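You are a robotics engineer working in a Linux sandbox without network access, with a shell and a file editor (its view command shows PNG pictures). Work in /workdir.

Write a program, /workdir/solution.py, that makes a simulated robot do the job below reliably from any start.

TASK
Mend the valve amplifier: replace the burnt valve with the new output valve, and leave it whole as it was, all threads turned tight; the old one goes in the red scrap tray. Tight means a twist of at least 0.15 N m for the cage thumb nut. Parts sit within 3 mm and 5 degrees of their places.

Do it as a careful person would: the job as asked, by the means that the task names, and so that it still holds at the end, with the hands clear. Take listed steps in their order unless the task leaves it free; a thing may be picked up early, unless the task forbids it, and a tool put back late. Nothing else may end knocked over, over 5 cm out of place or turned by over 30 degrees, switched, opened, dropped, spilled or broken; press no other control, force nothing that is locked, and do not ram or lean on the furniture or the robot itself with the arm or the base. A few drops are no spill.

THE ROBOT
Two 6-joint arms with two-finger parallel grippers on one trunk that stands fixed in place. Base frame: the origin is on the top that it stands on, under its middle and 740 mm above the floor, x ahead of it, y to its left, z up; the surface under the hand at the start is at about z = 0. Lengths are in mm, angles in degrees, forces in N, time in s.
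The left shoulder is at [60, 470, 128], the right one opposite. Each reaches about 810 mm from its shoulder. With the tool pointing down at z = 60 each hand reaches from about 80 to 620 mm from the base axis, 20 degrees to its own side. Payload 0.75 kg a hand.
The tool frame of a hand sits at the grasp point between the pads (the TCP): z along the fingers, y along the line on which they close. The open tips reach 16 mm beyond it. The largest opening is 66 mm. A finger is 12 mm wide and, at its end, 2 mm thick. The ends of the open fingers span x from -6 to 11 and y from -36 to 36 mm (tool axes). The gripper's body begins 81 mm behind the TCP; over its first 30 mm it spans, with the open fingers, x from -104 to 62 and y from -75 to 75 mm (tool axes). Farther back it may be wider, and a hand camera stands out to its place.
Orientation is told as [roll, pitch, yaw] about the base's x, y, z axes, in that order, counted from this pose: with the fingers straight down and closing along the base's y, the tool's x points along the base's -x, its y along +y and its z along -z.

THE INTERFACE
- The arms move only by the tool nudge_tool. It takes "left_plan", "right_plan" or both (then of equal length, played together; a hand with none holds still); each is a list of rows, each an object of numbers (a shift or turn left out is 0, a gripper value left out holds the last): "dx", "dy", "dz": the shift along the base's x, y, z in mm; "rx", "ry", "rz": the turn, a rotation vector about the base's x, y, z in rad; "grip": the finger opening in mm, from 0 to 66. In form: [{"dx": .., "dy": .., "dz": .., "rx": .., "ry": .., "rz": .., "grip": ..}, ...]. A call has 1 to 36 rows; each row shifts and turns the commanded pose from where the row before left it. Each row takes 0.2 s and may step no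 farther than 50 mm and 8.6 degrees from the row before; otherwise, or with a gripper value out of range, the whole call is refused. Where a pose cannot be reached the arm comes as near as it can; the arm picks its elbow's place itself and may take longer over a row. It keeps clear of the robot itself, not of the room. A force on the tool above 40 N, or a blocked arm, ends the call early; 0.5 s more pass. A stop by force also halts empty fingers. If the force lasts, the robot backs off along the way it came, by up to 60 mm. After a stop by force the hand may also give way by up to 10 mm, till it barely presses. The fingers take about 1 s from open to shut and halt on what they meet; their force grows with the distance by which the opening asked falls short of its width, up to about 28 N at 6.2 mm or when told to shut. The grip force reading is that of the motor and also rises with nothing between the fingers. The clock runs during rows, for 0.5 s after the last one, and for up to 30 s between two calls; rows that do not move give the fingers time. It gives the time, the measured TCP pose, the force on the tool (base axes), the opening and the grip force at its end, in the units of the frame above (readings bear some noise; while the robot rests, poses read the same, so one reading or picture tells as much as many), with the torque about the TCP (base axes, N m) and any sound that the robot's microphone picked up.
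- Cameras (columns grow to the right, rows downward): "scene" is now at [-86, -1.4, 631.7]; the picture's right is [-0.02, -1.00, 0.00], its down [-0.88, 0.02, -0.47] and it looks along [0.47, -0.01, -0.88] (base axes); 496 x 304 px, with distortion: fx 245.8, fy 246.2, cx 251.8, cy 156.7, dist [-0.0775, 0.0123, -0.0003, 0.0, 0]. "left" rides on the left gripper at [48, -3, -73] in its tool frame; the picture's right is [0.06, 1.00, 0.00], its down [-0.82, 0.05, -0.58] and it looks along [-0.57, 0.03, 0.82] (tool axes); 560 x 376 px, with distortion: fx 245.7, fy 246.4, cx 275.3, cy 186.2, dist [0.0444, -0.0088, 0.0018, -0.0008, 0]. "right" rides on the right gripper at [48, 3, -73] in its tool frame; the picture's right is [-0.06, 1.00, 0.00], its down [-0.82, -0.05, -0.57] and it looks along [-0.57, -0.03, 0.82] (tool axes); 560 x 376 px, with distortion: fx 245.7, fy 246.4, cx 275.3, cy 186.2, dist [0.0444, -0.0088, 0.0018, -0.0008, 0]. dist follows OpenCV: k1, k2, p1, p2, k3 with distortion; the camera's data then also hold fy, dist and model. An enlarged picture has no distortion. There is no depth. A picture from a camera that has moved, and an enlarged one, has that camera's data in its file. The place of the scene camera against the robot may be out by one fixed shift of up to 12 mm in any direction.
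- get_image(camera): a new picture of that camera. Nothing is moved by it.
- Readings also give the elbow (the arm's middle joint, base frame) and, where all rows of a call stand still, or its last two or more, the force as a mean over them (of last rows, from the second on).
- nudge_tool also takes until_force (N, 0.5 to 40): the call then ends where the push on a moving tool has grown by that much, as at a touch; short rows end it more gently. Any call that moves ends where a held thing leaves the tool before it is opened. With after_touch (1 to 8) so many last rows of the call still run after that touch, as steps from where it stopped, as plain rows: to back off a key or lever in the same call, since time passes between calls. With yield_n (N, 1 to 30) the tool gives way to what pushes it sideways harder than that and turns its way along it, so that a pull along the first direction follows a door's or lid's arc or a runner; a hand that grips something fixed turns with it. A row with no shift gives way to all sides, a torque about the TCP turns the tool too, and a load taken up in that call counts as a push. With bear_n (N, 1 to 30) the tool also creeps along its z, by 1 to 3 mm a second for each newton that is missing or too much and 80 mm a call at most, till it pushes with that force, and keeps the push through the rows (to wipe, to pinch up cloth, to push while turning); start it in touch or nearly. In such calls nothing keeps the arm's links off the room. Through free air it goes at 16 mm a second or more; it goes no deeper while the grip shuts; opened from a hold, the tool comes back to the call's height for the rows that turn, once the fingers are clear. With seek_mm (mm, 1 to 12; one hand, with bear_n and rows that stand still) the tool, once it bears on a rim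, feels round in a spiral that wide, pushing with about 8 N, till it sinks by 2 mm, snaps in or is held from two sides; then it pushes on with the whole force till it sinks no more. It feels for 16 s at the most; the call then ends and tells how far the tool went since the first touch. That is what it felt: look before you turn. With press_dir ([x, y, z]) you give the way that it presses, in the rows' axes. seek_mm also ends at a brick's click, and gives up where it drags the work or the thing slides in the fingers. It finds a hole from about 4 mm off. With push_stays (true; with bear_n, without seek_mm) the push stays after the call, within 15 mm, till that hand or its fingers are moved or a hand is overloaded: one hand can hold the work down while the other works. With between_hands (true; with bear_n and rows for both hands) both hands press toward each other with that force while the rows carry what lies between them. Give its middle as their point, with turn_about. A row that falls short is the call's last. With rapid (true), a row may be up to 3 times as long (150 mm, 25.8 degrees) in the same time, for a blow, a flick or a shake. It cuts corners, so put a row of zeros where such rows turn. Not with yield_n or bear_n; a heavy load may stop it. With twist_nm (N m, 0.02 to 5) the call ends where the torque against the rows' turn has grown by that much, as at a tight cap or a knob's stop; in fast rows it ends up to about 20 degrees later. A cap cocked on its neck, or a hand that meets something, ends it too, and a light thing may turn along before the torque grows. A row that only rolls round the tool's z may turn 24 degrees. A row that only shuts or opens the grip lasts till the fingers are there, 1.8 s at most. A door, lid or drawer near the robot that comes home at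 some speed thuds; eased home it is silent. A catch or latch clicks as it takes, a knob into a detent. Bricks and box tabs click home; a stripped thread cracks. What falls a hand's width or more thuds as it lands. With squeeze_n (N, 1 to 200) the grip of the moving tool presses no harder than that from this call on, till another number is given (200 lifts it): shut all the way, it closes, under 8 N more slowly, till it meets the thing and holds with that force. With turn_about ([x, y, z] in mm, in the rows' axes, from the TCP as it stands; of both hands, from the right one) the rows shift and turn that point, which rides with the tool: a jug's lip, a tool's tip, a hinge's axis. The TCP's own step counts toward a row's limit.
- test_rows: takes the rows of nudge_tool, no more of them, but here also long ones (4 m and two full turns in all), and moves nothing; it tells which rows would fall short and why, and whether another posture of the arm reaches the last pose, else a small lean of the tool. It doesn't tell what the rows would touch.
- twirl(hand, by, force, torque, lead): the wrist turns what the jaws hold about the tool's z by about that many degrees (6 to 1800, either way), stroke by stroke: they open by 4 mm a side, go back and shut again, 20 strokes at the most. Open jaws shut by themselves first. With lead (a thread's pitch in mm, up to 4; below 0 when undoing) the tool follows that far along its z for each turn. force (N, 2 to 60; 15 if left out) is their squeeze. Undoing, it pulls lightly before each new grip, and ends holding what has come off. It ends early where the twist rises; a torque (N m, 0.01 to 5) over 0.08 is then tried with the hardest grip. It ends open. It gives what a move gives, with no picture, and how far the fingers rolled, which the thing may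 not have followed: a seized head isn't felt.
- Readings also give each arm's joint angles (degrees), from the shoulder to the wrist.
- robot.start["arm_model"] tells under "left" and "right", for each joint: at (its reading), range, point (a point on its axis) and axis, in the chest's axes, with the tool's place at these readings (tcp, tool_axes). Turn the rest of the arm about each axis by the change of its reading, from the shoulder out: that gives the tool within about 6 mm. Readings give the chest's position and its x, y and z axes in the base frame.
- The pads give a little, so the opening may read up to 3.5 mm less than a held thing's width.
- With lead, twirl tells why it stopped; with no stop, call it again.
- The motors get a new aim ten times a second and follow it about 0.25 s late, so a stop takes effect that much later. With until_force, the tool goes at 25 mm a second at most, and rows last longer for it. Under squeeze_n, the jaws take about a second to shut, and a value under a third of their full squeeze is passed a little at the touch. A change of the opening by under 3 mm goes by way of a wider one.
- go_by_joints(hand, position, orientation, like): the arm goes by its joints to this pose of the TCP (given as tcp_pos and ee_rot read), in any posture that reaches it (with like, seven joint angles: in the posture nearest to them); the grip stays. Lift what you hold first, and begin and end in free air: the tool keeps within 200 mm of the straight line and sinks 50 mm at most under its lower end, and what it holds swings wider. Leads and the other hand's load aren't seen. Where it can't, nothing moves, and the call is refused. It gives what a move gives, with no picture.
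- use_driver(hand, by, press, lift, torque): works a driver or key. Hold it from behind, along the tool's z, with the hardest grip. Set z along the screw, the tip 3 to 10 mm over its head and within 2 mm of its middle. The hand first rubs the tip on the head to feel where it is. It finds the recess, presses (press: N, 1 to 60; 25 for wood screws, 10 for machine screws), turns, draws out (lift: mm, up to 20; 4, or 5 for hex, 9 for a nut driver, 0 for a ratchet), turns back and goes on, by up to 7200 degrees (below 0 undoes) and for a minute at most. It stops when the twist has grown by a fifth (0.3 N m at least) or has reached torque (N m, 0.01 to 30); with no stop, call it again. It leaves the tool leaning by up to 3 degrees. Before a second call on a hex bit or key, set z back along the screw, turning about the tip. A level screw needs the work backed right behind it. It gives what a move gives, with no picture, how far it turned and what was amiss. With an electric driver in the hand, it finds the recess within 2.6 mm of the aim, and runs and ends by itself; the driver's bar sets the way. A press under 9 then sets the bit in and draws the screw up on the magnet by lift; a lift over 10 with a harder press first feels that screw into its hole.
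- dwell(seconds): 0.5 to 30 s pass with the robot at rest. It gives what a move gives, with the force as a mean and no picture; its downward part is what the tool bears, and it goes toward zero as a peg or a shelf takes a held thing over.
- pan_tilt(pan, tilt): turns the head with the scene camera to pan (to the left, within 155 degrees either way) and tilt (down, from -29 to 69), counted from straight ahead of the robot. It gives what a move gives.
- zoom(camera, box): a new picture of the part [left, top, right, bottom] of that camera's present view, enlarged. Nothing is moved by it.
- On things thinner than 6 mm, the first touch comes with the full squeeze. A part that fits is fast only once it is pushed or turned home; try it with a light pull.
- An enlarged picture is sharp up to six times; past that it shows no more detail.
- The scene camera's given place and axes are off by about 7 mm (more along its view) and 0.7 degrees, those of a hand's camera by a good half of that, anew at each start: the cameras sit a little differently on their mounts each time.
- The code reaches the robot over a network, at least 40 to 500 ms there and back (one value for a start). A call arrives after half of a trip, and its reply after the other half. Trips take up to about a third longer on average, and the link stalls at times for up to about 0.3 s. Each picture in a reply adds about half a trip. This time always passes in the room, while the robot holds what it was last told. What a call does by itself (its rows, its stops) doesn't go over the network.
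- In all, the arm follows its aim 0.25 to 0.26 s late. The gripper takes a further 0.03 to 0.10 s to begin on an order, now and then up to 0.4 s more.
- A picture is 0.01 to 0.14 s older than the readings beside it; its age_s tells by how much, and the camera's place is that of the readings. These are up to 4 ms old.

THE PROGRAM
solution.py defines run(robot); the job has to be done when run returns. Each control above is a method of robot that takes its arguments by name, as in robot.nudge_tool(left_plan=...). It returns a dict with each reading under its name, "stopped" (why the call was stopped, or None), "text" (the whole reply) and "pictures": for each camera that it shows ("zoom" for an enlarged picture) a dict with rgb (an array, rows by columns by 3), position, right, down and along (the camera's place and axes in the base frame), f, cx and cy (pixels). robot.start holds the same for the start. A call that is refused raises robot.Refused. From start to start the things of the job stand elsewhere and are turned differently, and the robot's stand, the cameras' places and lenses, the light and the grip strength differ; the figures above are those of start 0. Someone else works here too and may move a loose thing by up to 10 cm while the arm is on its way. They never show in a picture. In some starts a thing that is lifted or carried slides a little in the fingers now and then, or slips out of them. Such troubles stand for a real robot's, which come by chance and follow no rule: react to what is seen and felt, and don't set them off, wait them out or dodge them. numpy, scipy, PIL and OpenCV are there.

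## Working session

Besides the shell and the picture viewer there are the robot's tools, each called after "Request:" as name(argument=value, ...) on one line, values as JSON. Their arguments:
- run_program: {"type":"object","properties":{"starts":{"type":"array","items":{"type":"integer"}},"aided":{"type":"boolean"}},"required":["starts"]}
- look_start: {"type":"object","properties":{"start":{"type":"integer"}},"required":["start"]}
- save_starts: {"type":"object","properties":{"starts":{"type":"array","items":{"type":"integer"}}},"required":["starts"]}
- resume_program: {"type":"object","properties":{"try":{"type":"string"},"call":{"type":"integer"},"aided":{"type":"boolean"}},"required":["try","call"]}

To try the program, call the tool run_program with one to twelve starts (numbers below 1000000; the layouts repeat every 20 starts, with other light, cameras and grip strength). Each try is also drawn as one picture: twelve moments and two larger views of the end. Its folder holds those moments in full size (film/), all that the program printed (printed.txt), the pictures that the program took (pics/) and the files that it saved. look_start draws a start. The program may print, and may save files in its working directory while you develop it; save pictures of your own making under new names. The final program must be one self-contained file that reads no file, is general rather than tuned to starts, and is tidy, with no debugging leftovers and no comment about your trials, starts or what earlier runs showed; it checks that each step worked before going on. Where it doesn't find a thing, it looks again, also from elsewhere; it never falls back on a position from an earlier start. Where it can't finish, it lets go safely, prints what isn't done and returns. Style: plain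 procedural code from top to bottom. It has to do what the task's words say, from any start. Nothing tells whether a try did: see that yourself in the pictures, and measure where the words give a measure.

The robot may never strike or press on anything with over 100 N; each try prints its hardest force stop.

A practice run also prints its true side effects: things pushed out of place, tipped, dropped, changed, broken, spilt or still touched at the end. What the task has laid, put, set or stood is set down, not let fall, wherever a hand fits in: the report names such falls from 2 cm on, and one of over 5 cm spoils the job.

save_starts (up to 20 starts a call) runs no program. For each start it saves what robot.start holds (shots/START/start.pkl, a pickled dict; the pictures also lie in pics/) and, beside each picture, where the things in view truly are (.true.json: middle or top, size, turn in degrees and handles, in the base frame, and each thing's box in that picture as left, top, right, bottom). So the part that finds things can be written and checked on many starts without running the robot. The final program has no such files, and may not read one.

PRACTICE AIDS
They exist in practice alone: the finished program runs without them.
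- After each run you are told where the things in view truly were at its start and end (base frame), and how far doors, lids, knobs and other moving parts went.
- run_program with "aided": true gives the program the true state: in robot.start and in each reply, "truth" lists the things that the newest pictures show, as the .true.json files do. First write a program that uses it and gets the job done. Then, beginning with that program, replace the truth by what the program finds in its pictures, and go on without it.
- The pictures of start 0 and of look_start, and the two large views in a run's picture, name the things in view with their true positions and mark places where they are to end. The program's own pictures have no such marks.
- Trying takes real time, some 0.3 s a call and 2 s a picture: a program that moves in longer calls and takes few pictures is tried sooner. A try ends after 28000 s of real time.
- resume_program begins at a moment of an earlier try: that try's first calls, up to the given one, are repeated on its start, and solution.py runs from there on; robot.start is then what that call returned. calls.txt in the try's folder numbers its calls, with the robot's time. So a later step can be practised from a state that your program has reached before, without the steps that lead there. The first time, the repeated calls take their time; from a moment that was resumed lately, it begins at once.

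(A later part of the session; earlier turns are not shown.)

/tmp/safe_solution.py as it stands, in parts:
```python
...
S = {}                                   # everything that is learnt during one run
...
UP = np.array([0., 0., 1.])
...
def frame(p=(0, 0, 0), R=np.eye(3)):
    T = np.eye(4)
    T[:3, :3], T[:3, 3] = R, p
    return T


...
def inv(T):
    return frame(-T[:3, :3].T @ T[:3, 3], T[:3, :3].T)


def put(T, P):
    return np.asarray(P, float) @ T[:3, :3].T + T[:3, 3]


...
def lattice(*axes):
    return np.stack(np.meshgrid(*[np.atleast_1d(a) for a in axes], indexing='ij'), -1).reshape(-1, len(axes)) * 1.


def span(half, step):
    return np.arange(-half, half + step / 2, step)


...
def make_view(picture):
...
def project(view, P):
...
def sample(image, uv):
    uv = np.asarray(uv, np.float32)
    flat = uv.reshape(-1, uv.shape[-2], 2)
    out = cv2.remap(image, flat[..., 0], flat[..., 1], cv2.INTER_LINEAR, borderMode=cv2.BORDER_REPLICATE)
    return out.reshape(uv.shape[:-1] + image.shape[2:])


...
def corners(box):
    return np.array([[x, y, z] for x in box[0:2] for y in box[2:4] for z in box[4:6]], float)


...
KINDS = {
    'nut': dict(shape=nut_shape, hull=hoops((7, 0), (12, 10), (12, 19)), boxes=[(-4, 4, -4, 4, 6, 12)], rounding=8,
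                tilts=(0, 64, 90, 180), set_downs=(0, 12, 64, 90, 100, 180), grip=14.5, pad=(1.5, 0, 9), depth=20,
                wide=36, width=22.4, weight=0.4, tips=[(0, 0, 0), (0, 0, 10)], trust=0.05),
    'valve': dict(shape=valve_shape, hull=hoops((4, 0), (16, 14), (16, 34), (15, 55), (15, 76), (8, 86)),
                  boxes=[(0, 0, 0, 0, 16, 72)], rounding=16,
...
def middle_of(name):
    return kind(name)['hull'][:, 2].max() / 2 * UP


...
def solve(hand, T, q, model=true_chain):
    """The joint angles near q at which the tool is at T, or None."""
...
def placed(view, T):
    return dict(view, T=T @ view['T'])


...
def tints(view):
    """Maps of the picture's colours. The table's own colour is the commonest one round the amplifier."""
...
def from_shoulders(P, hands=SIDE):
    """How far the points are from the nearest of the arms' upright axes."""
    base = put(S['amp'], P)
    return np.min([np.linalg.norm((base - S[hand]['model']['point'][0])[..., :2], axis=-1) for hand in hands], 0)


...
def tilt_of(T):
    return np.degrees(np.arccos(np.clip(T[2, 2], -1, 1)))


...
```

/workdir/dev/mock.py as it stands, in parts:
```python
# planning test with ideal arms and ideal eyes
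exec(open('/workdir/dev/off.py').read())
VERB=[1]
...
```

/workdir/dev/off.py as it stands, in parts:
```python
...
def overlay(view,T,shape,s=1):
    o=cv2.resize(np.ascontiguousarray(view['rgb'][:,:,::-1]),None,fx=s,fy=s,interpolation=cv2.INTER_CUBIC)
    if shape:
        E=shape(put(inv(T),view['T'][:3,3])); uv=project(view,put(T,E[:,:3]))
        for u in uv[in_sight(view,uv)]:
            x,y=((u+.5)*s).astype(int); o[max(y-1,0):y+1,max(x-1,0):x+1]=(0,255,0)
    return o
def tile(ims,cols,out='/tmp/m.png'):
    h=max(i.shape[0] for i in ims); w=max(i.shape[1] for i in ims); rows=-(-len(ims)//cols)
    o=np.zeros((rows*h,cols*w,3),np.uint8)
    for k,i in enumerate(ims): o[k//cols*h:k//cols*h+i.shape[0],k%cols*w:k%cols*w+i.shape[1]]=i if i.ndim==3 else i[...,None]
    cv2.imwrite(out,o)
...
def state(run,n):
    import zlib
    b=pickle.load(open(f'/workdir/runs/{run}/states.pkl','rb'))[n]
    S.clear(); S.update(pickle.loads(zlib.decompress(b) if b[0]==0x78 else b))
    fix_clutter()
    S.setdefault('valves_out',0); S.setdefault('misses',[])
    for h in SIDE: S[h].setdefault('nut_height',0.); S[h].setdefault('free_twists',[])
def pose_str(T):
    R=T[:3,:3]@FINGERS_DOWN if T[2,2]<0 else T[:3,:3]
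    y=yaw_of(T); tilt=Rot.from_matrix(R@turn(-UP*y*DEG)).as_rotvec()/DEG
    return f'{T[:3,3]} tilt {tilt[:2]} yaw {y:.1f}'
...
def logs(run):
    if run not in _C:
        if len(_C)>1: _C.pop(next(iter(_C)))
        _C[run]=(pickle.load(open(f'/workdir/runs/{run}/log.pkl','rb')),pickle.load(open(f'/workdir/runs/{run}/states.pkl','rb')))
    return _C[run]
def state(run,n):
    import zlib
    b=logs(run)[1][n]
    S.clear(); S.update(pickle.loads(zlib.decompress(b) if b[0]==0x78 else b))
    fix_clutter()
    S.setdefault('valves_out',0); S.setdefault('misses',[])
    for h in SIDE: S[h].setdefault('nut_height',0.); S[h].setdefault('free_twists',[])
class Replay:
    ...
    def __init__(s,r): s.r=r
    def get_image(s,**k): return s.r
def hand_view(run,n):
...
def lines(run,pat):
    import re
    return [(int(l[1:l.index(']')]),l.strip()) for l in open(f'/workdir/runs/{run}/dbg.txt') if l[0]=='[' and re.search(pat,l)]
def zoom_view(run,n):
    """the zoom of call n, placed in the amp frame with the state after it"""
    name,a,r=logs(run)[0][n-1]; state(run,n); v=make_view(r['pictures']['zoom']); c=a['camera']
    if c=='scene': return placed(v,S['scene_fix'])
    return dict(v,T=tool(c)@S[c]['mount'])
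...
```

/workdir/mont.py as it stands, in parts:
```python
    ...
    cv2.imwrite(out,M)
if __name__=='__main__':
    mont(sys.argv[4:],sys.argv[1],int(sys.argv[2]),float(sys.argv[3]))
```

View /tmp/m.png

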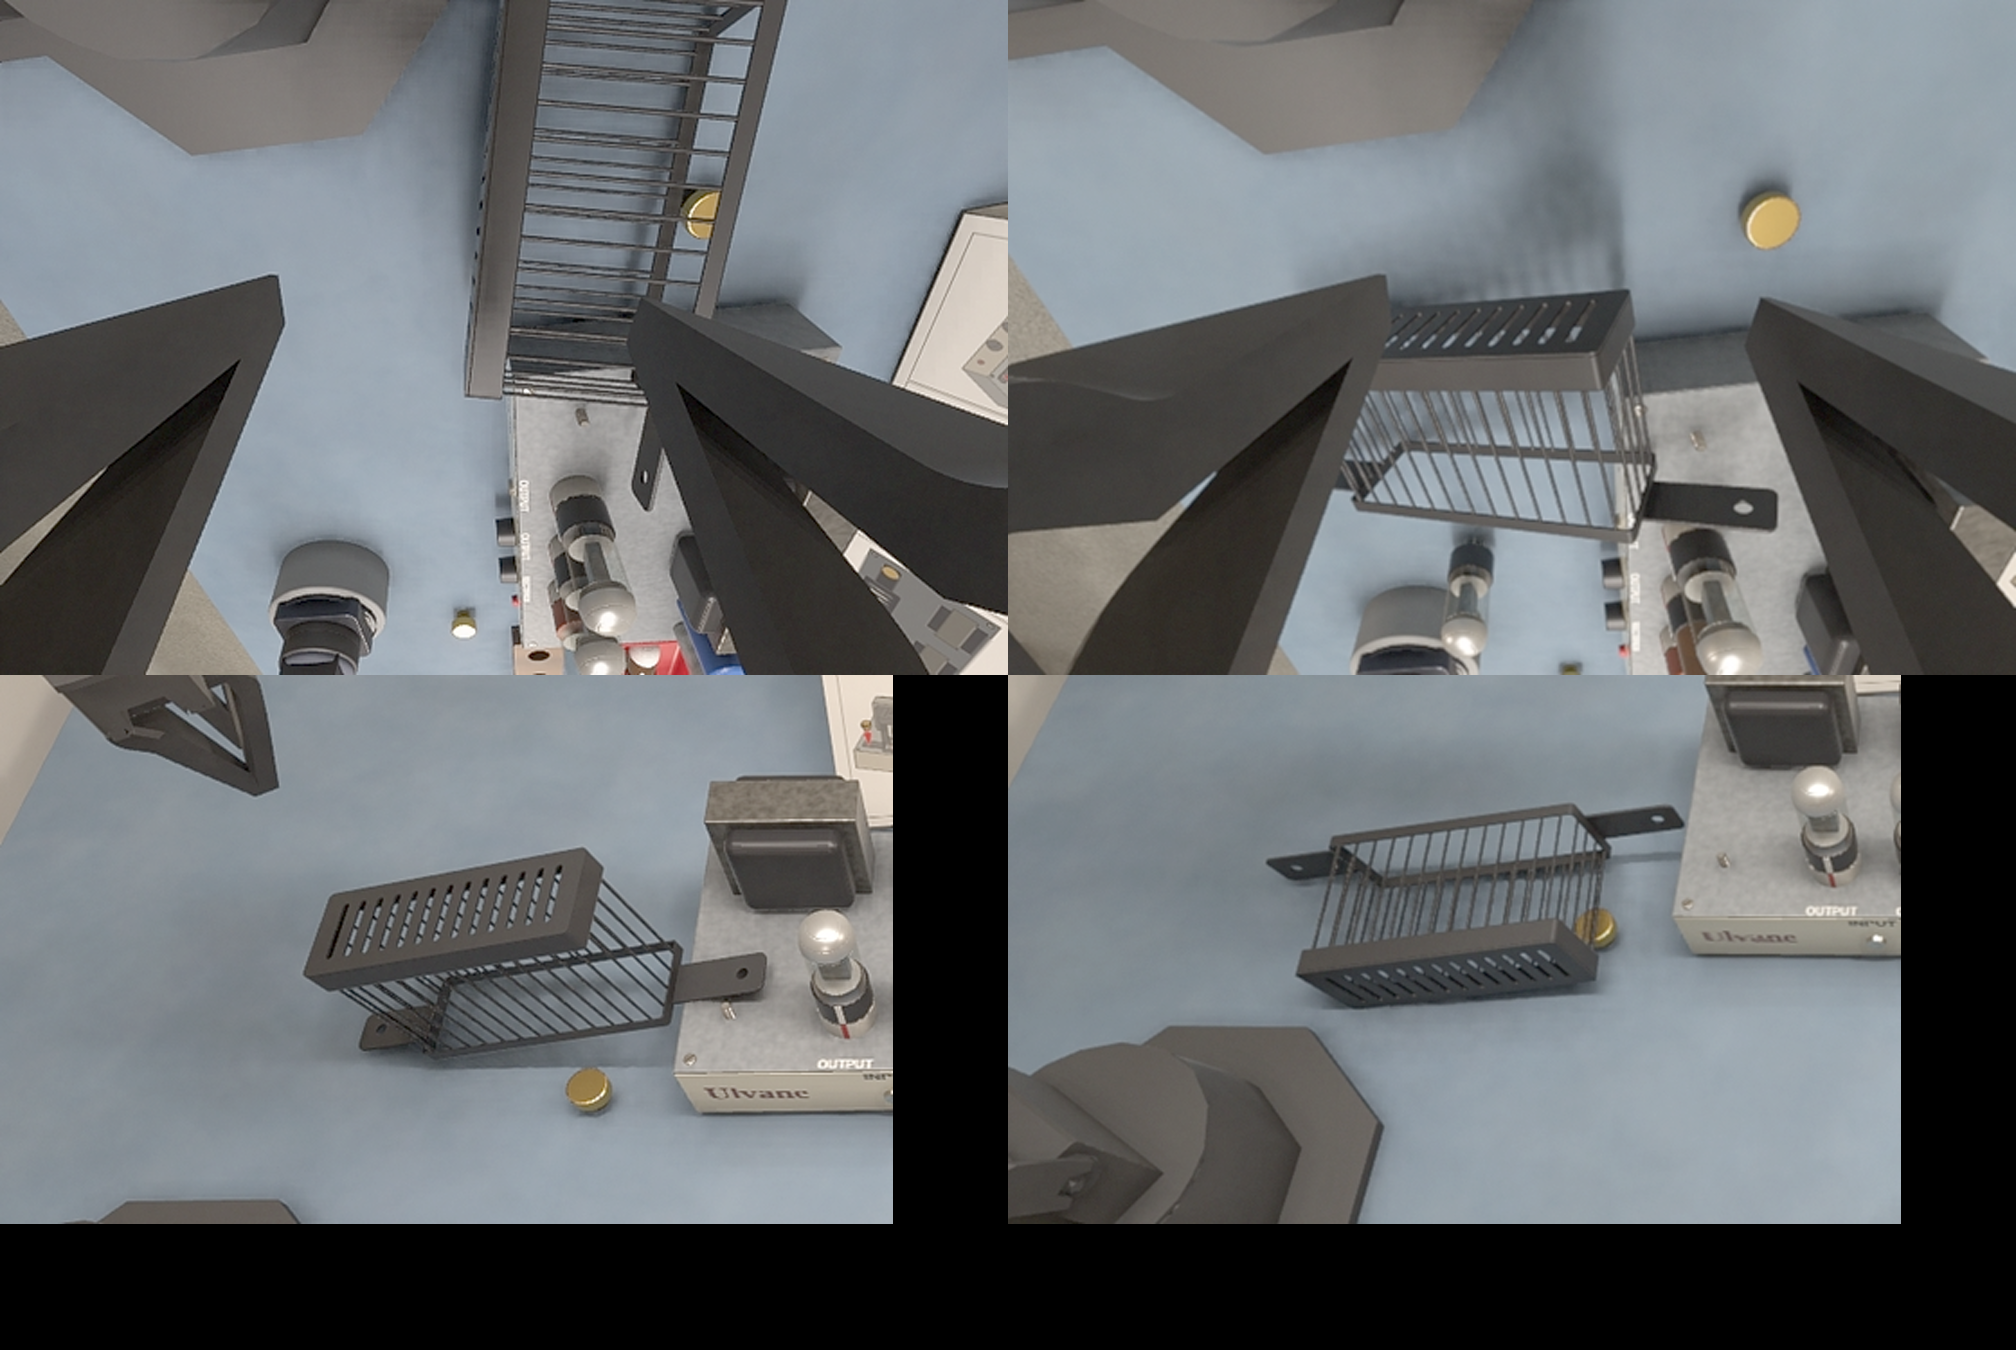

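```bash
cd /workdir; cat > /tmp/cg.py <<'E'
exec(open('/workdir/dev/off.py').read())
def plate(*axes):
    P = lattice(*axes)
    normal = np.array([np.ptp(np.abs(a)) == 0 for a in axes]) * 1.
    return np.c_[P, np.tile(normal, (len(P), 1))]
Y=span(72,16)
def cage_plates():
    # rows of point, normal * area
    out=[]
    def add(area,*axes):
        p=plate(*axes); p[:,3:]*=area/len(p); out.append(p)
    add(4000, span(20,20), span(70,20), 96)
    add(2400, (-27,27), span(72,18), (84,93))
    add(800, span(18,18), (-80,80), (84,93))
    add(4000, (-27,27), span(72,12), (2,5))
    add(1400, span(18,12), (-80,80), (2,5))
    add(5000, (-8,8), (-130,-116,-102,-88,88,102,116,130), 0)
    return np.vstack(out)
PL=cage_plates()
def darkness(view):
    m=tints(view)['cage'].astype(np.float32)
    m=cv2.morphologyEx(m,cv2.MORPH_CLOSE,np.ones((1,1)))
    return m
def likely_poses(view,spot,n=30000,seed=0):
    rng=np.random.default_rng(seed); hull=KINDS['cage']['hull']; mid=middle_of('cage')
    dark=darkness(view); dark[view['hidden']]=0.4
    way=(spot-view['T'][:3,3]); px=view['f'][0]/np.linalg.norm(way); way/=np.linalg.norm(way)
    x=rng.uniform(-1,1,(n,5))*[90,90,np.pi/2,0.6,np.pi]
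    for size in np.geomspace(1,.08,10):
        image=cv2.GaussianBlur(dark,(0,0),8*px*size+.5)-0.5*cv2.GaussianBlur(dark,(0,0),40*px)-0.2
        image=np.pad(image,1,constant_values=-.1)
        R=Rot.from_euler('ZXY',x[:,2:]).as_matrix().transpose(0,2,1).astype(np.float32)
        p=np.c_[x[:,:2],-((hull-mid)@R[:,:,2].T).min(0)]+spot
        merit=(sample(image,project(view,(PL[:,:3]-mid)@R+p[:,None])+1)*(np.abs((R@way)@PL[:,3:].T)+.2*PL[:,3:].sum(1))).sum(1)
        order=np.argsort(-merit)
        cells=np.round(x[order]/[25,25,.4,.4,.4])
        keep=order[np.sort(np.unique(cells,axis=0,return_index=True)[1])][:int(300*size)]
        best=[(merit[k],frame(p[k]-mid@R[k],R[k].T)) for k in keep]
        x=np.vstack([x[keep],np.repeat(x[keep],30,0)+rng.normal(size=(30*len(keep),5))*size*[10,10,.15,.15,.2]])
    return best
if __name__=='__main__':
    ims=[]
    for r,n in (('037_start417',113),('033_start317',245),('037_start402',249),('037_start404',126),('028_start100',121)):
        v=zoom_view(r,n); l=lines(r,rf'^\[{n}\] cage at')[0][1]; spot=np.array(l.split('at [')[1].split(']')[0].split(),float)
        t=time.time(); b=likely_poses(v,spot); print(r,time.time()-t,[round(m) for m,_ in b[:6]])
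        for m,T in b[:3]: print('  ',pose_str(T),round(tilt_of(T))); ims.append(overlay(v,T,lambda e: PL*[1,1,1,0,0,0]))
        ims.append((darkness(v)*255).astype(np.uint8))
    tile(ims,4)
E
rm -f /tmp/m.png; python3 /tmp/cg.py
```

```text
037_start417 1.6211040019989014 [6533, 6300, 6201, 6064, 5998, 5985]
   [ 25.89 237.58  27.97] tilt [-11.86  -0.19] yaw 1.5 12
   [ 27.2  239.8   26.01] tilt [-11.01   0.08] yaw 0.7 11
   [ 27.53 236.53  28.38] tilt [-11.93  -1.2 ] yaw 0.4 12
033_start317 1.5006024837493896 [11064, 10017, 9981, 9682, 9544, 8941]
   [ 24.23 290.64  37.68] tilt [  1.02 -89.17] yaw 4.6 89
   [ 29.   300.93  30.15] tilt [ 10.22 -87.46] yaw 7.8 88
   [ 20.24 291.38  43.44] tilt [ -8.85 -89.11] yaw 0.5 89
037_start402 1.1069128513336182 [6669, 6639, 6623, 6581, 6511, 6435]
   [-20.65 148.89  54.72] tilt [ 10.06 -76.71] yaw 10.8 103
   [-20.1  148.58  55.84] tilt [ 11.2  -75.41] yaw 11.6 104
   [-20.6  148.93  55.34] tilt [ 10.88 -75.08] yaw 10.9 104
037_start404 1.1880261898040771 [7680, 7630, 7591, 7587, 7563, 7490]
   [-165.64  185.2    38.43] tilt [ 25.31 -12.2 ] yaw 93.9 28
   [-205.86  175.94   19.26] tilt [24.64 -5.44] yaw 90.6 25
   [-167.42  182.81   36.33] tilt [ 24.39 -11.51] yaw 93.8 27
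028_start100 1.2494890689849854 [7055, 6814, 6803, 6754, 6517, 5722]
   [ 19.38 294.23  67.34] tilt [-10.22 -68.74] yaw -4.0 111
   [ 18.77 288.26  66.55] tilt [-15.78 -71.66] yaw -5.8 107
   [ 18.11 294.02  67.69] tilt [-12.24 -69.68] yaw -4.5 109
```

View /tmp/m.png

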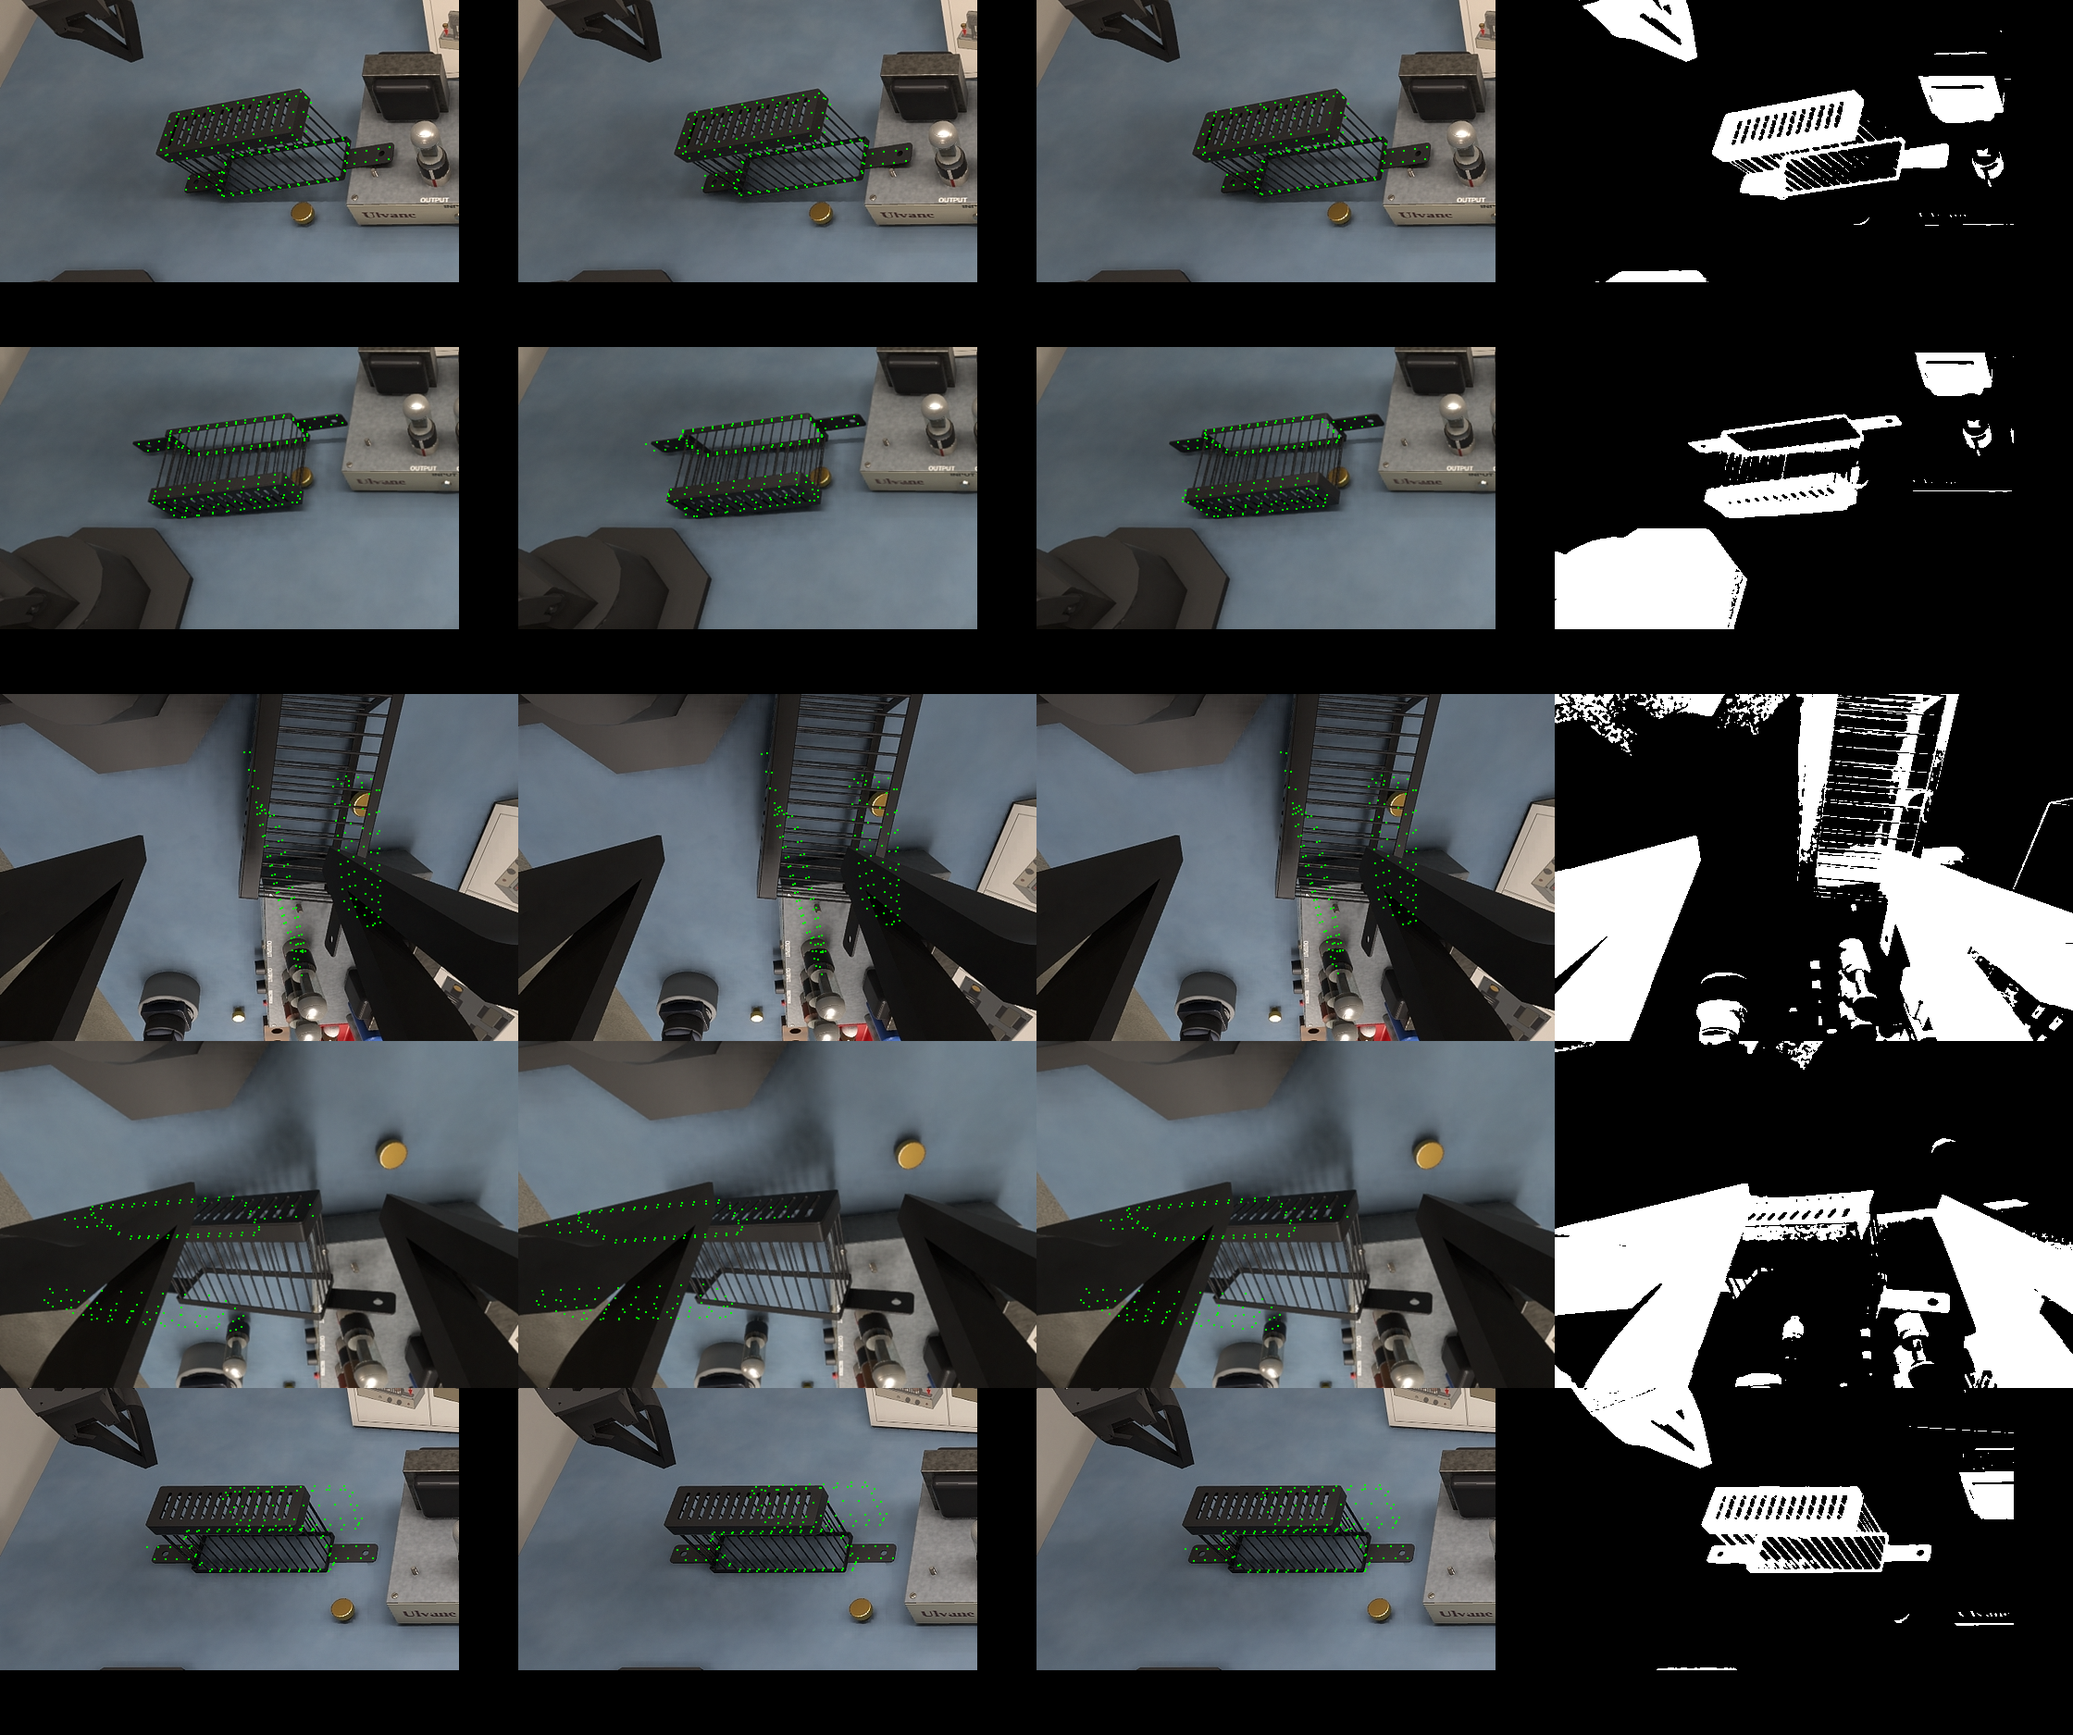

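```bash
cd /workdir; cat > /tmp/cg2.py <<'E'
exec(open('/workdir/dev/off.py').read())
def plate(area, *axes):
    P = lattice(*axes)
    return np.c_[P, np.tile([area / len(P) * (np.ptp(np.abs(a)) == 0) for a in axes], (len(P), 1))]
CAGE_PLATES = np.vstack([plate(6, span(20, 20), span(70, 20), 96), plate(3, (-27, 27), span(72, 24), (84, 93)),
                         plate(1, span(18, 18), (-80, 80), (84, 93)), plate(3, (-27, 27), span(72, 16), (2, 5)),
                         plate(1, span(18, 18), (-80, 80), (2, 5)), plate(4, (-8, 8), (-128, -108, -88, 88, 108, 128), 0)])
def tumbled_poses(view, spot, n=60000, N=500, seed=0):
    rng, middle, way = np.random.default_rng(seed), middle_of('cage'), spot - view['T'][:3, 3]
    dark, scale = tints(view)['cage'].astype(np.float32), view['f'][0] / np.linalg.norm(way)
    dark = dark - 0.5 * cv2.GaussianBlur(dark, (0, 0), 40 * scale) - 0.2
    x = rng.uniform(-1, 1, (n, 5)) * [80, 80, 90, 35, 180]
    for size in np.geomspace(1, 0.08, 10):
        image = np.pad(cv2.GaussianBlur(dark, (0, 0), 8 * scale * size + 0.5), 1)
        R = Rot.from_euler('ZXY', x[:, 2:], degrees=True).inv().as_matrix()
        p = spot + np.c_[x[:, :2], -((KINDS['cage']['hull'] - middle) @ R[..., 2].T).min(0)]
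        shown = np.abs(R @ way @ CAGE_PLATES[:, 3:].T) / np.linalg.norm(way) + 0.2 * CAGE_PLATES[:, 3:].sum(1)
        merit = (shown * sample(image, project(view, (CAGE_PLATES[:, :3] - middle) @ R + p[:, None]) + 1)).sum(1)
        best = np.argsort(-merit)
        best = best[np.sort(np.unique(np.round(x[best] / [80, 80, 30, 30, 30]), axis=0, return_index=True)[1])][:int(N * size)]
        x = (x[best] + rng.normal(size=(30, len(best), 5)) * np.linspace(0, size, 30)[:, None, None] * 16).reshape(-1, 5)
    return [frame(p[k] - middle @ R[k], R[k].T) for k in best], merit[best]
def paint(view,T,rng):
    s=3; im=cv2.resize(view['rgb'],None,fx=s,fy=s,interpolation=cv2.INTER_LINEAR); bg=im.copy()
    g=np.median(view['rgb'])
    def poly(box,c,dst): cv2.fillConvexPoly(dst,cv2.convexHull(np.round((project(view,put(T,corners(box)))+.5)*s-.5).astype(np.int32)),c)
    def col(n): return (float(g*(0.22+0.2*abs((T[:3,:3]@n)[2]))),)*3
    parts=[((x,x,-80,80,0,7),(1,0,0)) for x in (-27,27)]+[((-27,27,y,y,0,7),(0,1,0)) for y in (-80,80)]+[((-13,13,80,136,0,1),(0,0,1)),((-13,13,-136,-80,0,1),(0,0,1))]
    parts+=[((x-.7,x+.7,y-.7,y+.7,0,81),(.6,.6,0)) for x in (-26,26) for y in span(78,12)]+[((x-.7,x+.7,y-.7,y+.7,0,81),(.6,.6,0)) for y in (-79,79) for x in (-13,0,13)]
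    parts+=[((x,x,-80,80,81,96),(1,0,0)) for x in (-27,27)]+[((-27,27,y,y,81,96),(0,1,0)) for y in (-80,80)]
    parts.sort(key=lambda p:-np.linalg.norm(put(T,corners(p[0]).mean(0))-view['T'][:3,3]))
    def lid():
        under=im.copy(); poly((-27,27,-80,80,96,96),col((0,0,1)),im); m=np.zeros(im.shape[:2],np.uint8)
        for y in span(66,11): poly((-18,18,y-1.7,y+1.7,96,96),1,m)
        im[m>0]=(under[m>0]*.6).astype(np.uint8)
    top=put(inv(T),view['T'][:3,3])[2]>96
    if not top: lid()
    for b,n in parts: poly(b,col(n),im)
    if top: lid()
    rgb=cv2.resize(im,None,fx=1/s,fy=1/s,interpolation=cv2.INTER_AREA); rgb=np.clip(rgb+rng.normal(size=rgb.shape)*2,0,255).astype(np.uint8)
    return dict(view,rgb=rgb,im=16*np.sqrt(cv2.GaussianBlur(rgb.astype(np.float32),(0,0),0.6)+4))
def fake_zoom(view,point,radius):
    size=np.array(view['hidden'].shape[::-1]); half=size/size[1]*min(view['f'][1]*radius/np.linalg.norm(point-view['T'][:3,3]),size[1]/2)
    mid=np.clip(project(view,point),half,size-half); k=size[0]/2/half[0]
    v=dict(view,f=view['f']*k,c=(view['c']-(mid-half))*k,dist=np.zeros(5))
    uv=lattice(range(size[1]),range(size[0]))[:,::-1]; rays=put(view['T'],np.c_[(uv-v['c'])/v['f'],np.ones(len(uv))])
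    v['rgb']=sample(view['rgb'],project(view,rays).reshape(size[1],size[0],2)); return v
def background(r):
    L=logs(r)[0]; n=[k+1 for k,(name,a,_) in enumerate(L) if name=='get_image' and a['camera']=='scene' and k>lines(r,'cage slipped')[0][0]][1]
    n=[k+1 for k,(name,a,_) in enumerate(L) if name=='get_image' and a['camera']=='scene'][2]
    state(r,n); return placed(make_view(L[n-1][2]['pictures']['scene']),S['scene_fix'])
def err(T,F):
    P=KINDS['cage']['hull']
    return min(np.linalg.norm(put(T,P)-put(F,P*s),axis=1).max() for s in ([1,1,1],[-1,-1,1]))
def random_pose(rng):
    while 1:
        R=Rot.from_euler('ZXY',[rng.uniform(-90,90),rng.choice([0,rng.uniform(-25,25)]),rng.choice([0,90,-90,110,-110,180,rng.uniform(-180,180)])],degrees=True).as_matrix()
        c=np.array([rng.uniform(-110,110),rng.uniform(200,340),0]); T=frame(c-(R@middle_of('cage'))*[1,1,0]-(KINDS['cage']['hull']@R[2]).min()*UP,R)
        if from_shoulders(c)>200: return T,c
if __name__=='__main__':
    rng=np.random.default_rng(1); ims=[]; res=[]
    for r in ('037_start417','037_start403','037_start408'):
        B=background(r)
        for k in range(8):
            T,c=random_pose(rng); spot=c+np.r_[rng.uniform(-50,50,2),0]
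            v=paint(fake_zoom(B,spot+24*UP,177),T,rng)
            t=time.time(); P,m=tumbled_poses(v,spot); e=[err(T,F) for F in P]; t=time.time()-t
            print(round(tilt_of(T)),'t %.1f'%t,'err',np.round(e[:6]),'best',np.argmin(e),round(min(e)),m[:3])
            if e[0]>12: ims.append(overlay(v,P[0],lambda e: CAGE_PLATES*[1,1,1,0,0,0]))
    for r,n in (('037_start417',113),('033_start317',245),('028_start100',121)):
        v=zoom_view(r,n); l=lines(r,rf'^\[{n}\] cage at')[0][1]; spot=np.array(l.split('at [')[1].split(']')[0].split(),float)
        P,m=tumbled_poses(v,spot); print(pose_str(P[0]),m[:3])
    if ims: tile(ims[:12],4)
E
rm -f /tmp/m.png; python3 /tmp/cg2.py
```

```text
Traceback (most recent call last):
  File "/tmp/cg2.py", line 67, in <module>
    t=time.time(); P,m=tumbled_poses(v,spot); e=[err(T,F) for F in P]; t=time.time()-t
                       ~~~~~~~~~~~~~^^^^^^^^
  File "/tmp/cg2.py", line 18, in tumbled_poses
    merit = (shown * sample(image, project(view, (CAGE_PLATES[:, :3] - middle) @ R + p[:, None]) + 1)).sum(1)
                     ~~~~~~^^^^^^^^^^^^^^^^^^^^^^^^^^^^^^^^^^^^^^^^^^^^^^^^^^^^^^^^^^^^^^^^^^^^^^^^^^
  File "<string>", line 108, in sample
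cv2.error: OpenCV(4.12.0) /io/opencv/modules/imgproc/src/imgwarp.cpp:1713: error: (-215:Assertion failed) dst.cols < SHRT_MAX && dst.rows < SHRT_MAX && src.cols < SHRT_MAX && src.rows < SHRT_MAX in function 'remap'
```

```bash
cd /workdir; sed -i 's/n=60000/n=30000/' /tmp/cg2.py; rm -f /tmp/m.png; python3 /tmp/cg2.py
```

```text
90 t 1.4 err [158. 149. 149. 159.  10. 272.] best 4 10 [4.84 4.63 4.63]
90 t 1.0 err [52. 10. 10. 42. 38. 47.] best 2 10 [4.2  4.17 4.17]
180 t 1.4 err [280. 188. 246. 258. 185. 277.] best 31 85 [4.93 4.9  4.89]
180 t 1.0 err [282. 285. 286. 297. 285. 284.] best 27 235 [5.21 5.1  5.05]
110 t 1.2 err [268. 247. 269. 287.  41. 291.] best 4 41 [3.89 3.87 3.81]
90 t 1.2 err [ 14. 133. 124. 147. 144. 151.] best 8 8 [6.76 5.97 5.86]
110 t 1.1 err [ 20. 227. 227.  29.  53. 241.] best 14 12 [6.13 5.9  5.76]
24 t 1.1 err [126. 211. 219. 220. 209. 119.] best 32 115 [5.34 5.24 5.21]
90 t 1.3 err [ 37.  84.  22.  17.  63. 187.] best 3 17 [6.19 5.76 5.76]
110 t 1.4 err [ 8. 37. 10.  8. 11. 56.] best 3 8 [6.86 6.58 6.45]
21 t 1.1 err [ 34.   6.  32.  19.  45. 188.] best 1 6 [6.13 6.04 6.04]
180 t 1.2 err [  2.   8.   3.   6.   5. 225.] best 0 2 [7.82 7.67 7.2 ]
90 t 1.1 err [  5.   6.  47.  78. 151. 152.] best 0 5 [9.77 9.46 6.4 ]
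130 t 1.0 err [28. 24. 19. 14. 14. 32.] best 34 13 [7.84 7.42 7.17]
24 t 1.0 err [156. 169. 176. 124. 198. 205.] best 6 7 [8.99 8.94 8.12]
110 t 1.0 err [ 42.   6.  79.  83.  70. 216.] best 1 6 [8.66 8.44 8.35]
90 t 1.1 err [ 31.  24.  13.  33. 240. 250.] best 2 13 [7.12 7.03 6.57]
110 t 1.0 err [ 14.  21.  30.  84. 348. 351.] best 0 14 [6.73 6.44 5.26]
167 t 1.1 err [234. 229. 269. 265. 239. 239.] best 7 135 [6.14 5.92 5.89]
75 t 1.0 err [4. 9. 8. 9. 9. 6.] best 0 4 [7.43 7.34 7.28]
0 t 1.1 err [230. 229. 225. 230. 155. 133.] best 13 109 [3.98 3.97 3.91]
90 t 1.0 err [217. 268. 270. 211. 259. 268.] best 6 22 [5.65 5.52 5.37]
90 t 0.9 err [17. 18. 38. 69. 20. 35.] best 0 17 [7.05 6.99 6.82]
90 t 1.1 err [ 13.  17.  26. 240. 243. 253.] best 0 13 [4.19 3.99 3.79]
[-19.81 183.98 101.07] tilt [-48.25  75.52] yaw 54.6 [6.91 6.72 6.71]
[ 23.6  289.72  39.65] tilt [ -2.58 -88.89] yaw 3.1 [10.44  8.    7.31]
[  4.93 281.81  88.12] tilt [ 59.82 -50.79] yaw 27.4 [7.15 7.08 7.04]
```

```bash
cd /workdir; cat > /tmp/cg3.py <<'E'
src=open('/tmp/cg2.py').read(); exec(src[:src.index("if __name__")])
CAGE_SOLIDS = np.array([corners(box) for s in (1, -1) for box in (
    (-27, 27, 0, 80 * s, 81, 96), (26 * s, 27 * s, -80, 80, 0, 7), (-27, 27, 79 * s, 80 * s, 0, 7), (-13, 13, 80 * s, 136 * s, 0, 1))])

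def lying(spot,R): return frame(spot - (R @ middle_of('cage')) * [1, 1, 0] - (KINDS['cage']['hull'] @ R[2]).min() * UP, R)
def tumbled_poses(view, spot, K=4, angles=None):
    def small(image):
        return cv2.GaussianBlur(cv2.resize(image, None, fx=1 / K, fy=1 / K, interpolation=cv2.INTER_AREA), (0, 0), 1)
    dark, found = np.pad(small(tints(view)['cage'].astype(np.float32)), 20), []
    for R in Rot.from_euler('ZXY', lattice(range(-90, 90, 12), span(36, 12), range(-180, 180, 15)) if angles is None else angles, degrees=True).as_matrix():
        T = lying(spot, R)
        uv = project(view, put(T, CAGE_SOLIDS))
        corner = uv.min((0, 1)) - 12
        model = np.zeros(np.ptp(uv, (0, 1))[::-1].astype(int) + 24, np.float32)
        for part in (uv - corner).round().astype(np.int32):
            cv2.fillConvexPoly(model, cv2.convexHull(part), 1)
        model = small(model)
        model -= cv2.GaussianBlur(model, (0, 0), 4, borderType=cv2.BORDER_CONSTANT)
        _, merit, _, at = cv2.minMaxLoc(cv2.matchTemplate(dark, model / np.linalg.norm(model), cv2.TM_CCORR))
        middle = put(T, middle_of('cage'))
        J = (project(view, middle + np.eye(3)[:2]) - project(view, middle)).T
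        found.append((merit, frame(np.r_[np.linalg.solve(J, K * (np.array(at) - 20) - corner), 0]) @ T))
    found.sort(key=lambda f: -f[0])
    return [T for _, T in found[:12]], np.array([m for m, _ in found[:12]])
if __name__=='__main__':
    rng=np.random.default_rng(1); ims=[]; res=[]
    for r in ('037_start417','037_start403','037_start408'):
        B=background(r)
        for k in range(8):
            T,c=random_pose(rng); spot=c+np.r_[rng.uniform(-50,50,2),0]
            v=paint(fake_zoom(B,spot+24*UP,177),T,rng)
            t=time.time(); P,m=tumbled_poses(v,spot); e=[err(T,F) for F in P]; t=time.time()-t
            print(round(tilt_of(T)),'t %.1f'%t,'err',np.round(e[:6]),'best',np.argmin(e),round(min(e)),m[:3])
            if e[0]>25: ims.append(overlay(v,P[0],lambda e: CAGE_PLATES*[1,1,1,0,0,0]))
    for r,n in (('037_start417',113),('033_start317',245),('028_start100',121)):
        v=zoom_view(r,n); l=lines(r,rf'^\[{n}\] cage at')[0][1]; spot=np.array(l.split('at [')[1].split(']')[0].split(),float)
        P,m=tumbled_poses(v,spot); print(pose_str(P[0]),m[:3])
    if ims: tile(ims[:12],4)
E
rm -f /tmp/m.png; python3 /tmp/cg3.py
```

```text
90 t 0.9 err [293. 298. 230. 199. 228. 287.] best 3 199 [9.62 9.52 9.32]
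90 t 0.9 err [276. 279. 284. 308. 276. 315.] best 6 180 [7.13 6.98 6.93]
180 t 0.9 err [209. 310. 215. 210. 301. 205.] best 5 205 [10.36  9.4   9.29]
180 t 0.9 err [257. 253. 340. 351. 331. 318.] best 9 249 [11.    9.99  9.46]
110 t 0.9 err [299. 289. 301. 288. 292. 295.] best 9 280 [9.91 9.62 9.45]
90 t 0.9 err [334. 333. 305. 321. 314. 360.] best 10 273 [10.97 10.29 10.19]
110 t 0.9 err [273. 295. 262. 299. 262. 241.] best 11 27 [11.25 10.73 10.39]
24 t 1.0 err [381. 342. 357. 315.   2. 368.] best 4 2 [7.89 7.86 7.61]
90 t 0.9 err [ 19. 104.  81. 118. 256. 298.] best 0 19 [9.37 8.88 8.3 ]
110 t 0.9 err [ 10.  42.  94. 298. 402. 274.] best 0 10 [11.28 11.2   9.99]
21 t 0.9 err [ 47. 271. 224. 259.  50. 231.] best 0 47 [11.75 11.18 10.91]
180 t 0.8 err [238.   3. 256. 260. 258. 241.] best 1 3 [10.67 10.59 10.28]
90 t 0.8 err [ 23. 287. 295. 227.  50. 237.] best 0 23 [11.8  11.46 10.79]
130 t 0.8 err [ 96. 111.  43.  69. 153. 140.] best 6 23 [10.82 10.79 10.55]
24 t 0.8 err [  8. 128. 307. 163.  65. 149.] best 0 8 [13.31 11.3  11.28]
110 t 0.8 err [303. 325. 353. 377. 366. 309.] best 10 288 [11.9  11.26 11.21]
90 t 0.8 err [319. 286. 292. 244.  11.  35.] best 4 11 [9.31 9.27 8.83]
110 t 0.9 err [378. 380. 365. 434. 340. 360.] best 8 324 [10.23  9.87  9.7 ]
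167 t 0.8 err [246. 269. 262. 269. 279. 258.] best 0 246 [10.6  10.6  10.25]
75 t 0.9 err [ 38.  36.  21. 109.  60. 199.] best 2 21 [11.08  9.98  9.69]
0 t 0.9 err [345. 351. 368. 385. 310. 349.] best 6 299 [8.9  8.38 8.23]
90 t 0.9 err [256. 234. 279. 288. 296. 266.] best 6 214 [9.21 9.17 9.04]
90 t 1.0 err [306. 317. 312. 306. 315. 310.] best 10 296 [10.5  10.2  10.16]
90 t 0.9 err [246. 270. 259. 228. 245. 264.] best 3 228 [9.13 8.8  8.34]
[ 25.25 237.9   28.28] tilt [-11.93  -1.25] yaw 6.0 [11.46 11.29 10.25]
[ 28.44 295.28  27.  ] tilt [  9.41 -89.51] yaw 6.0 [11.88 11.57 11.38]
[ 61.46 325.85   0.  ] tilt [0. 0.] yaw -6.0 [10.89 10.    9.96]
```

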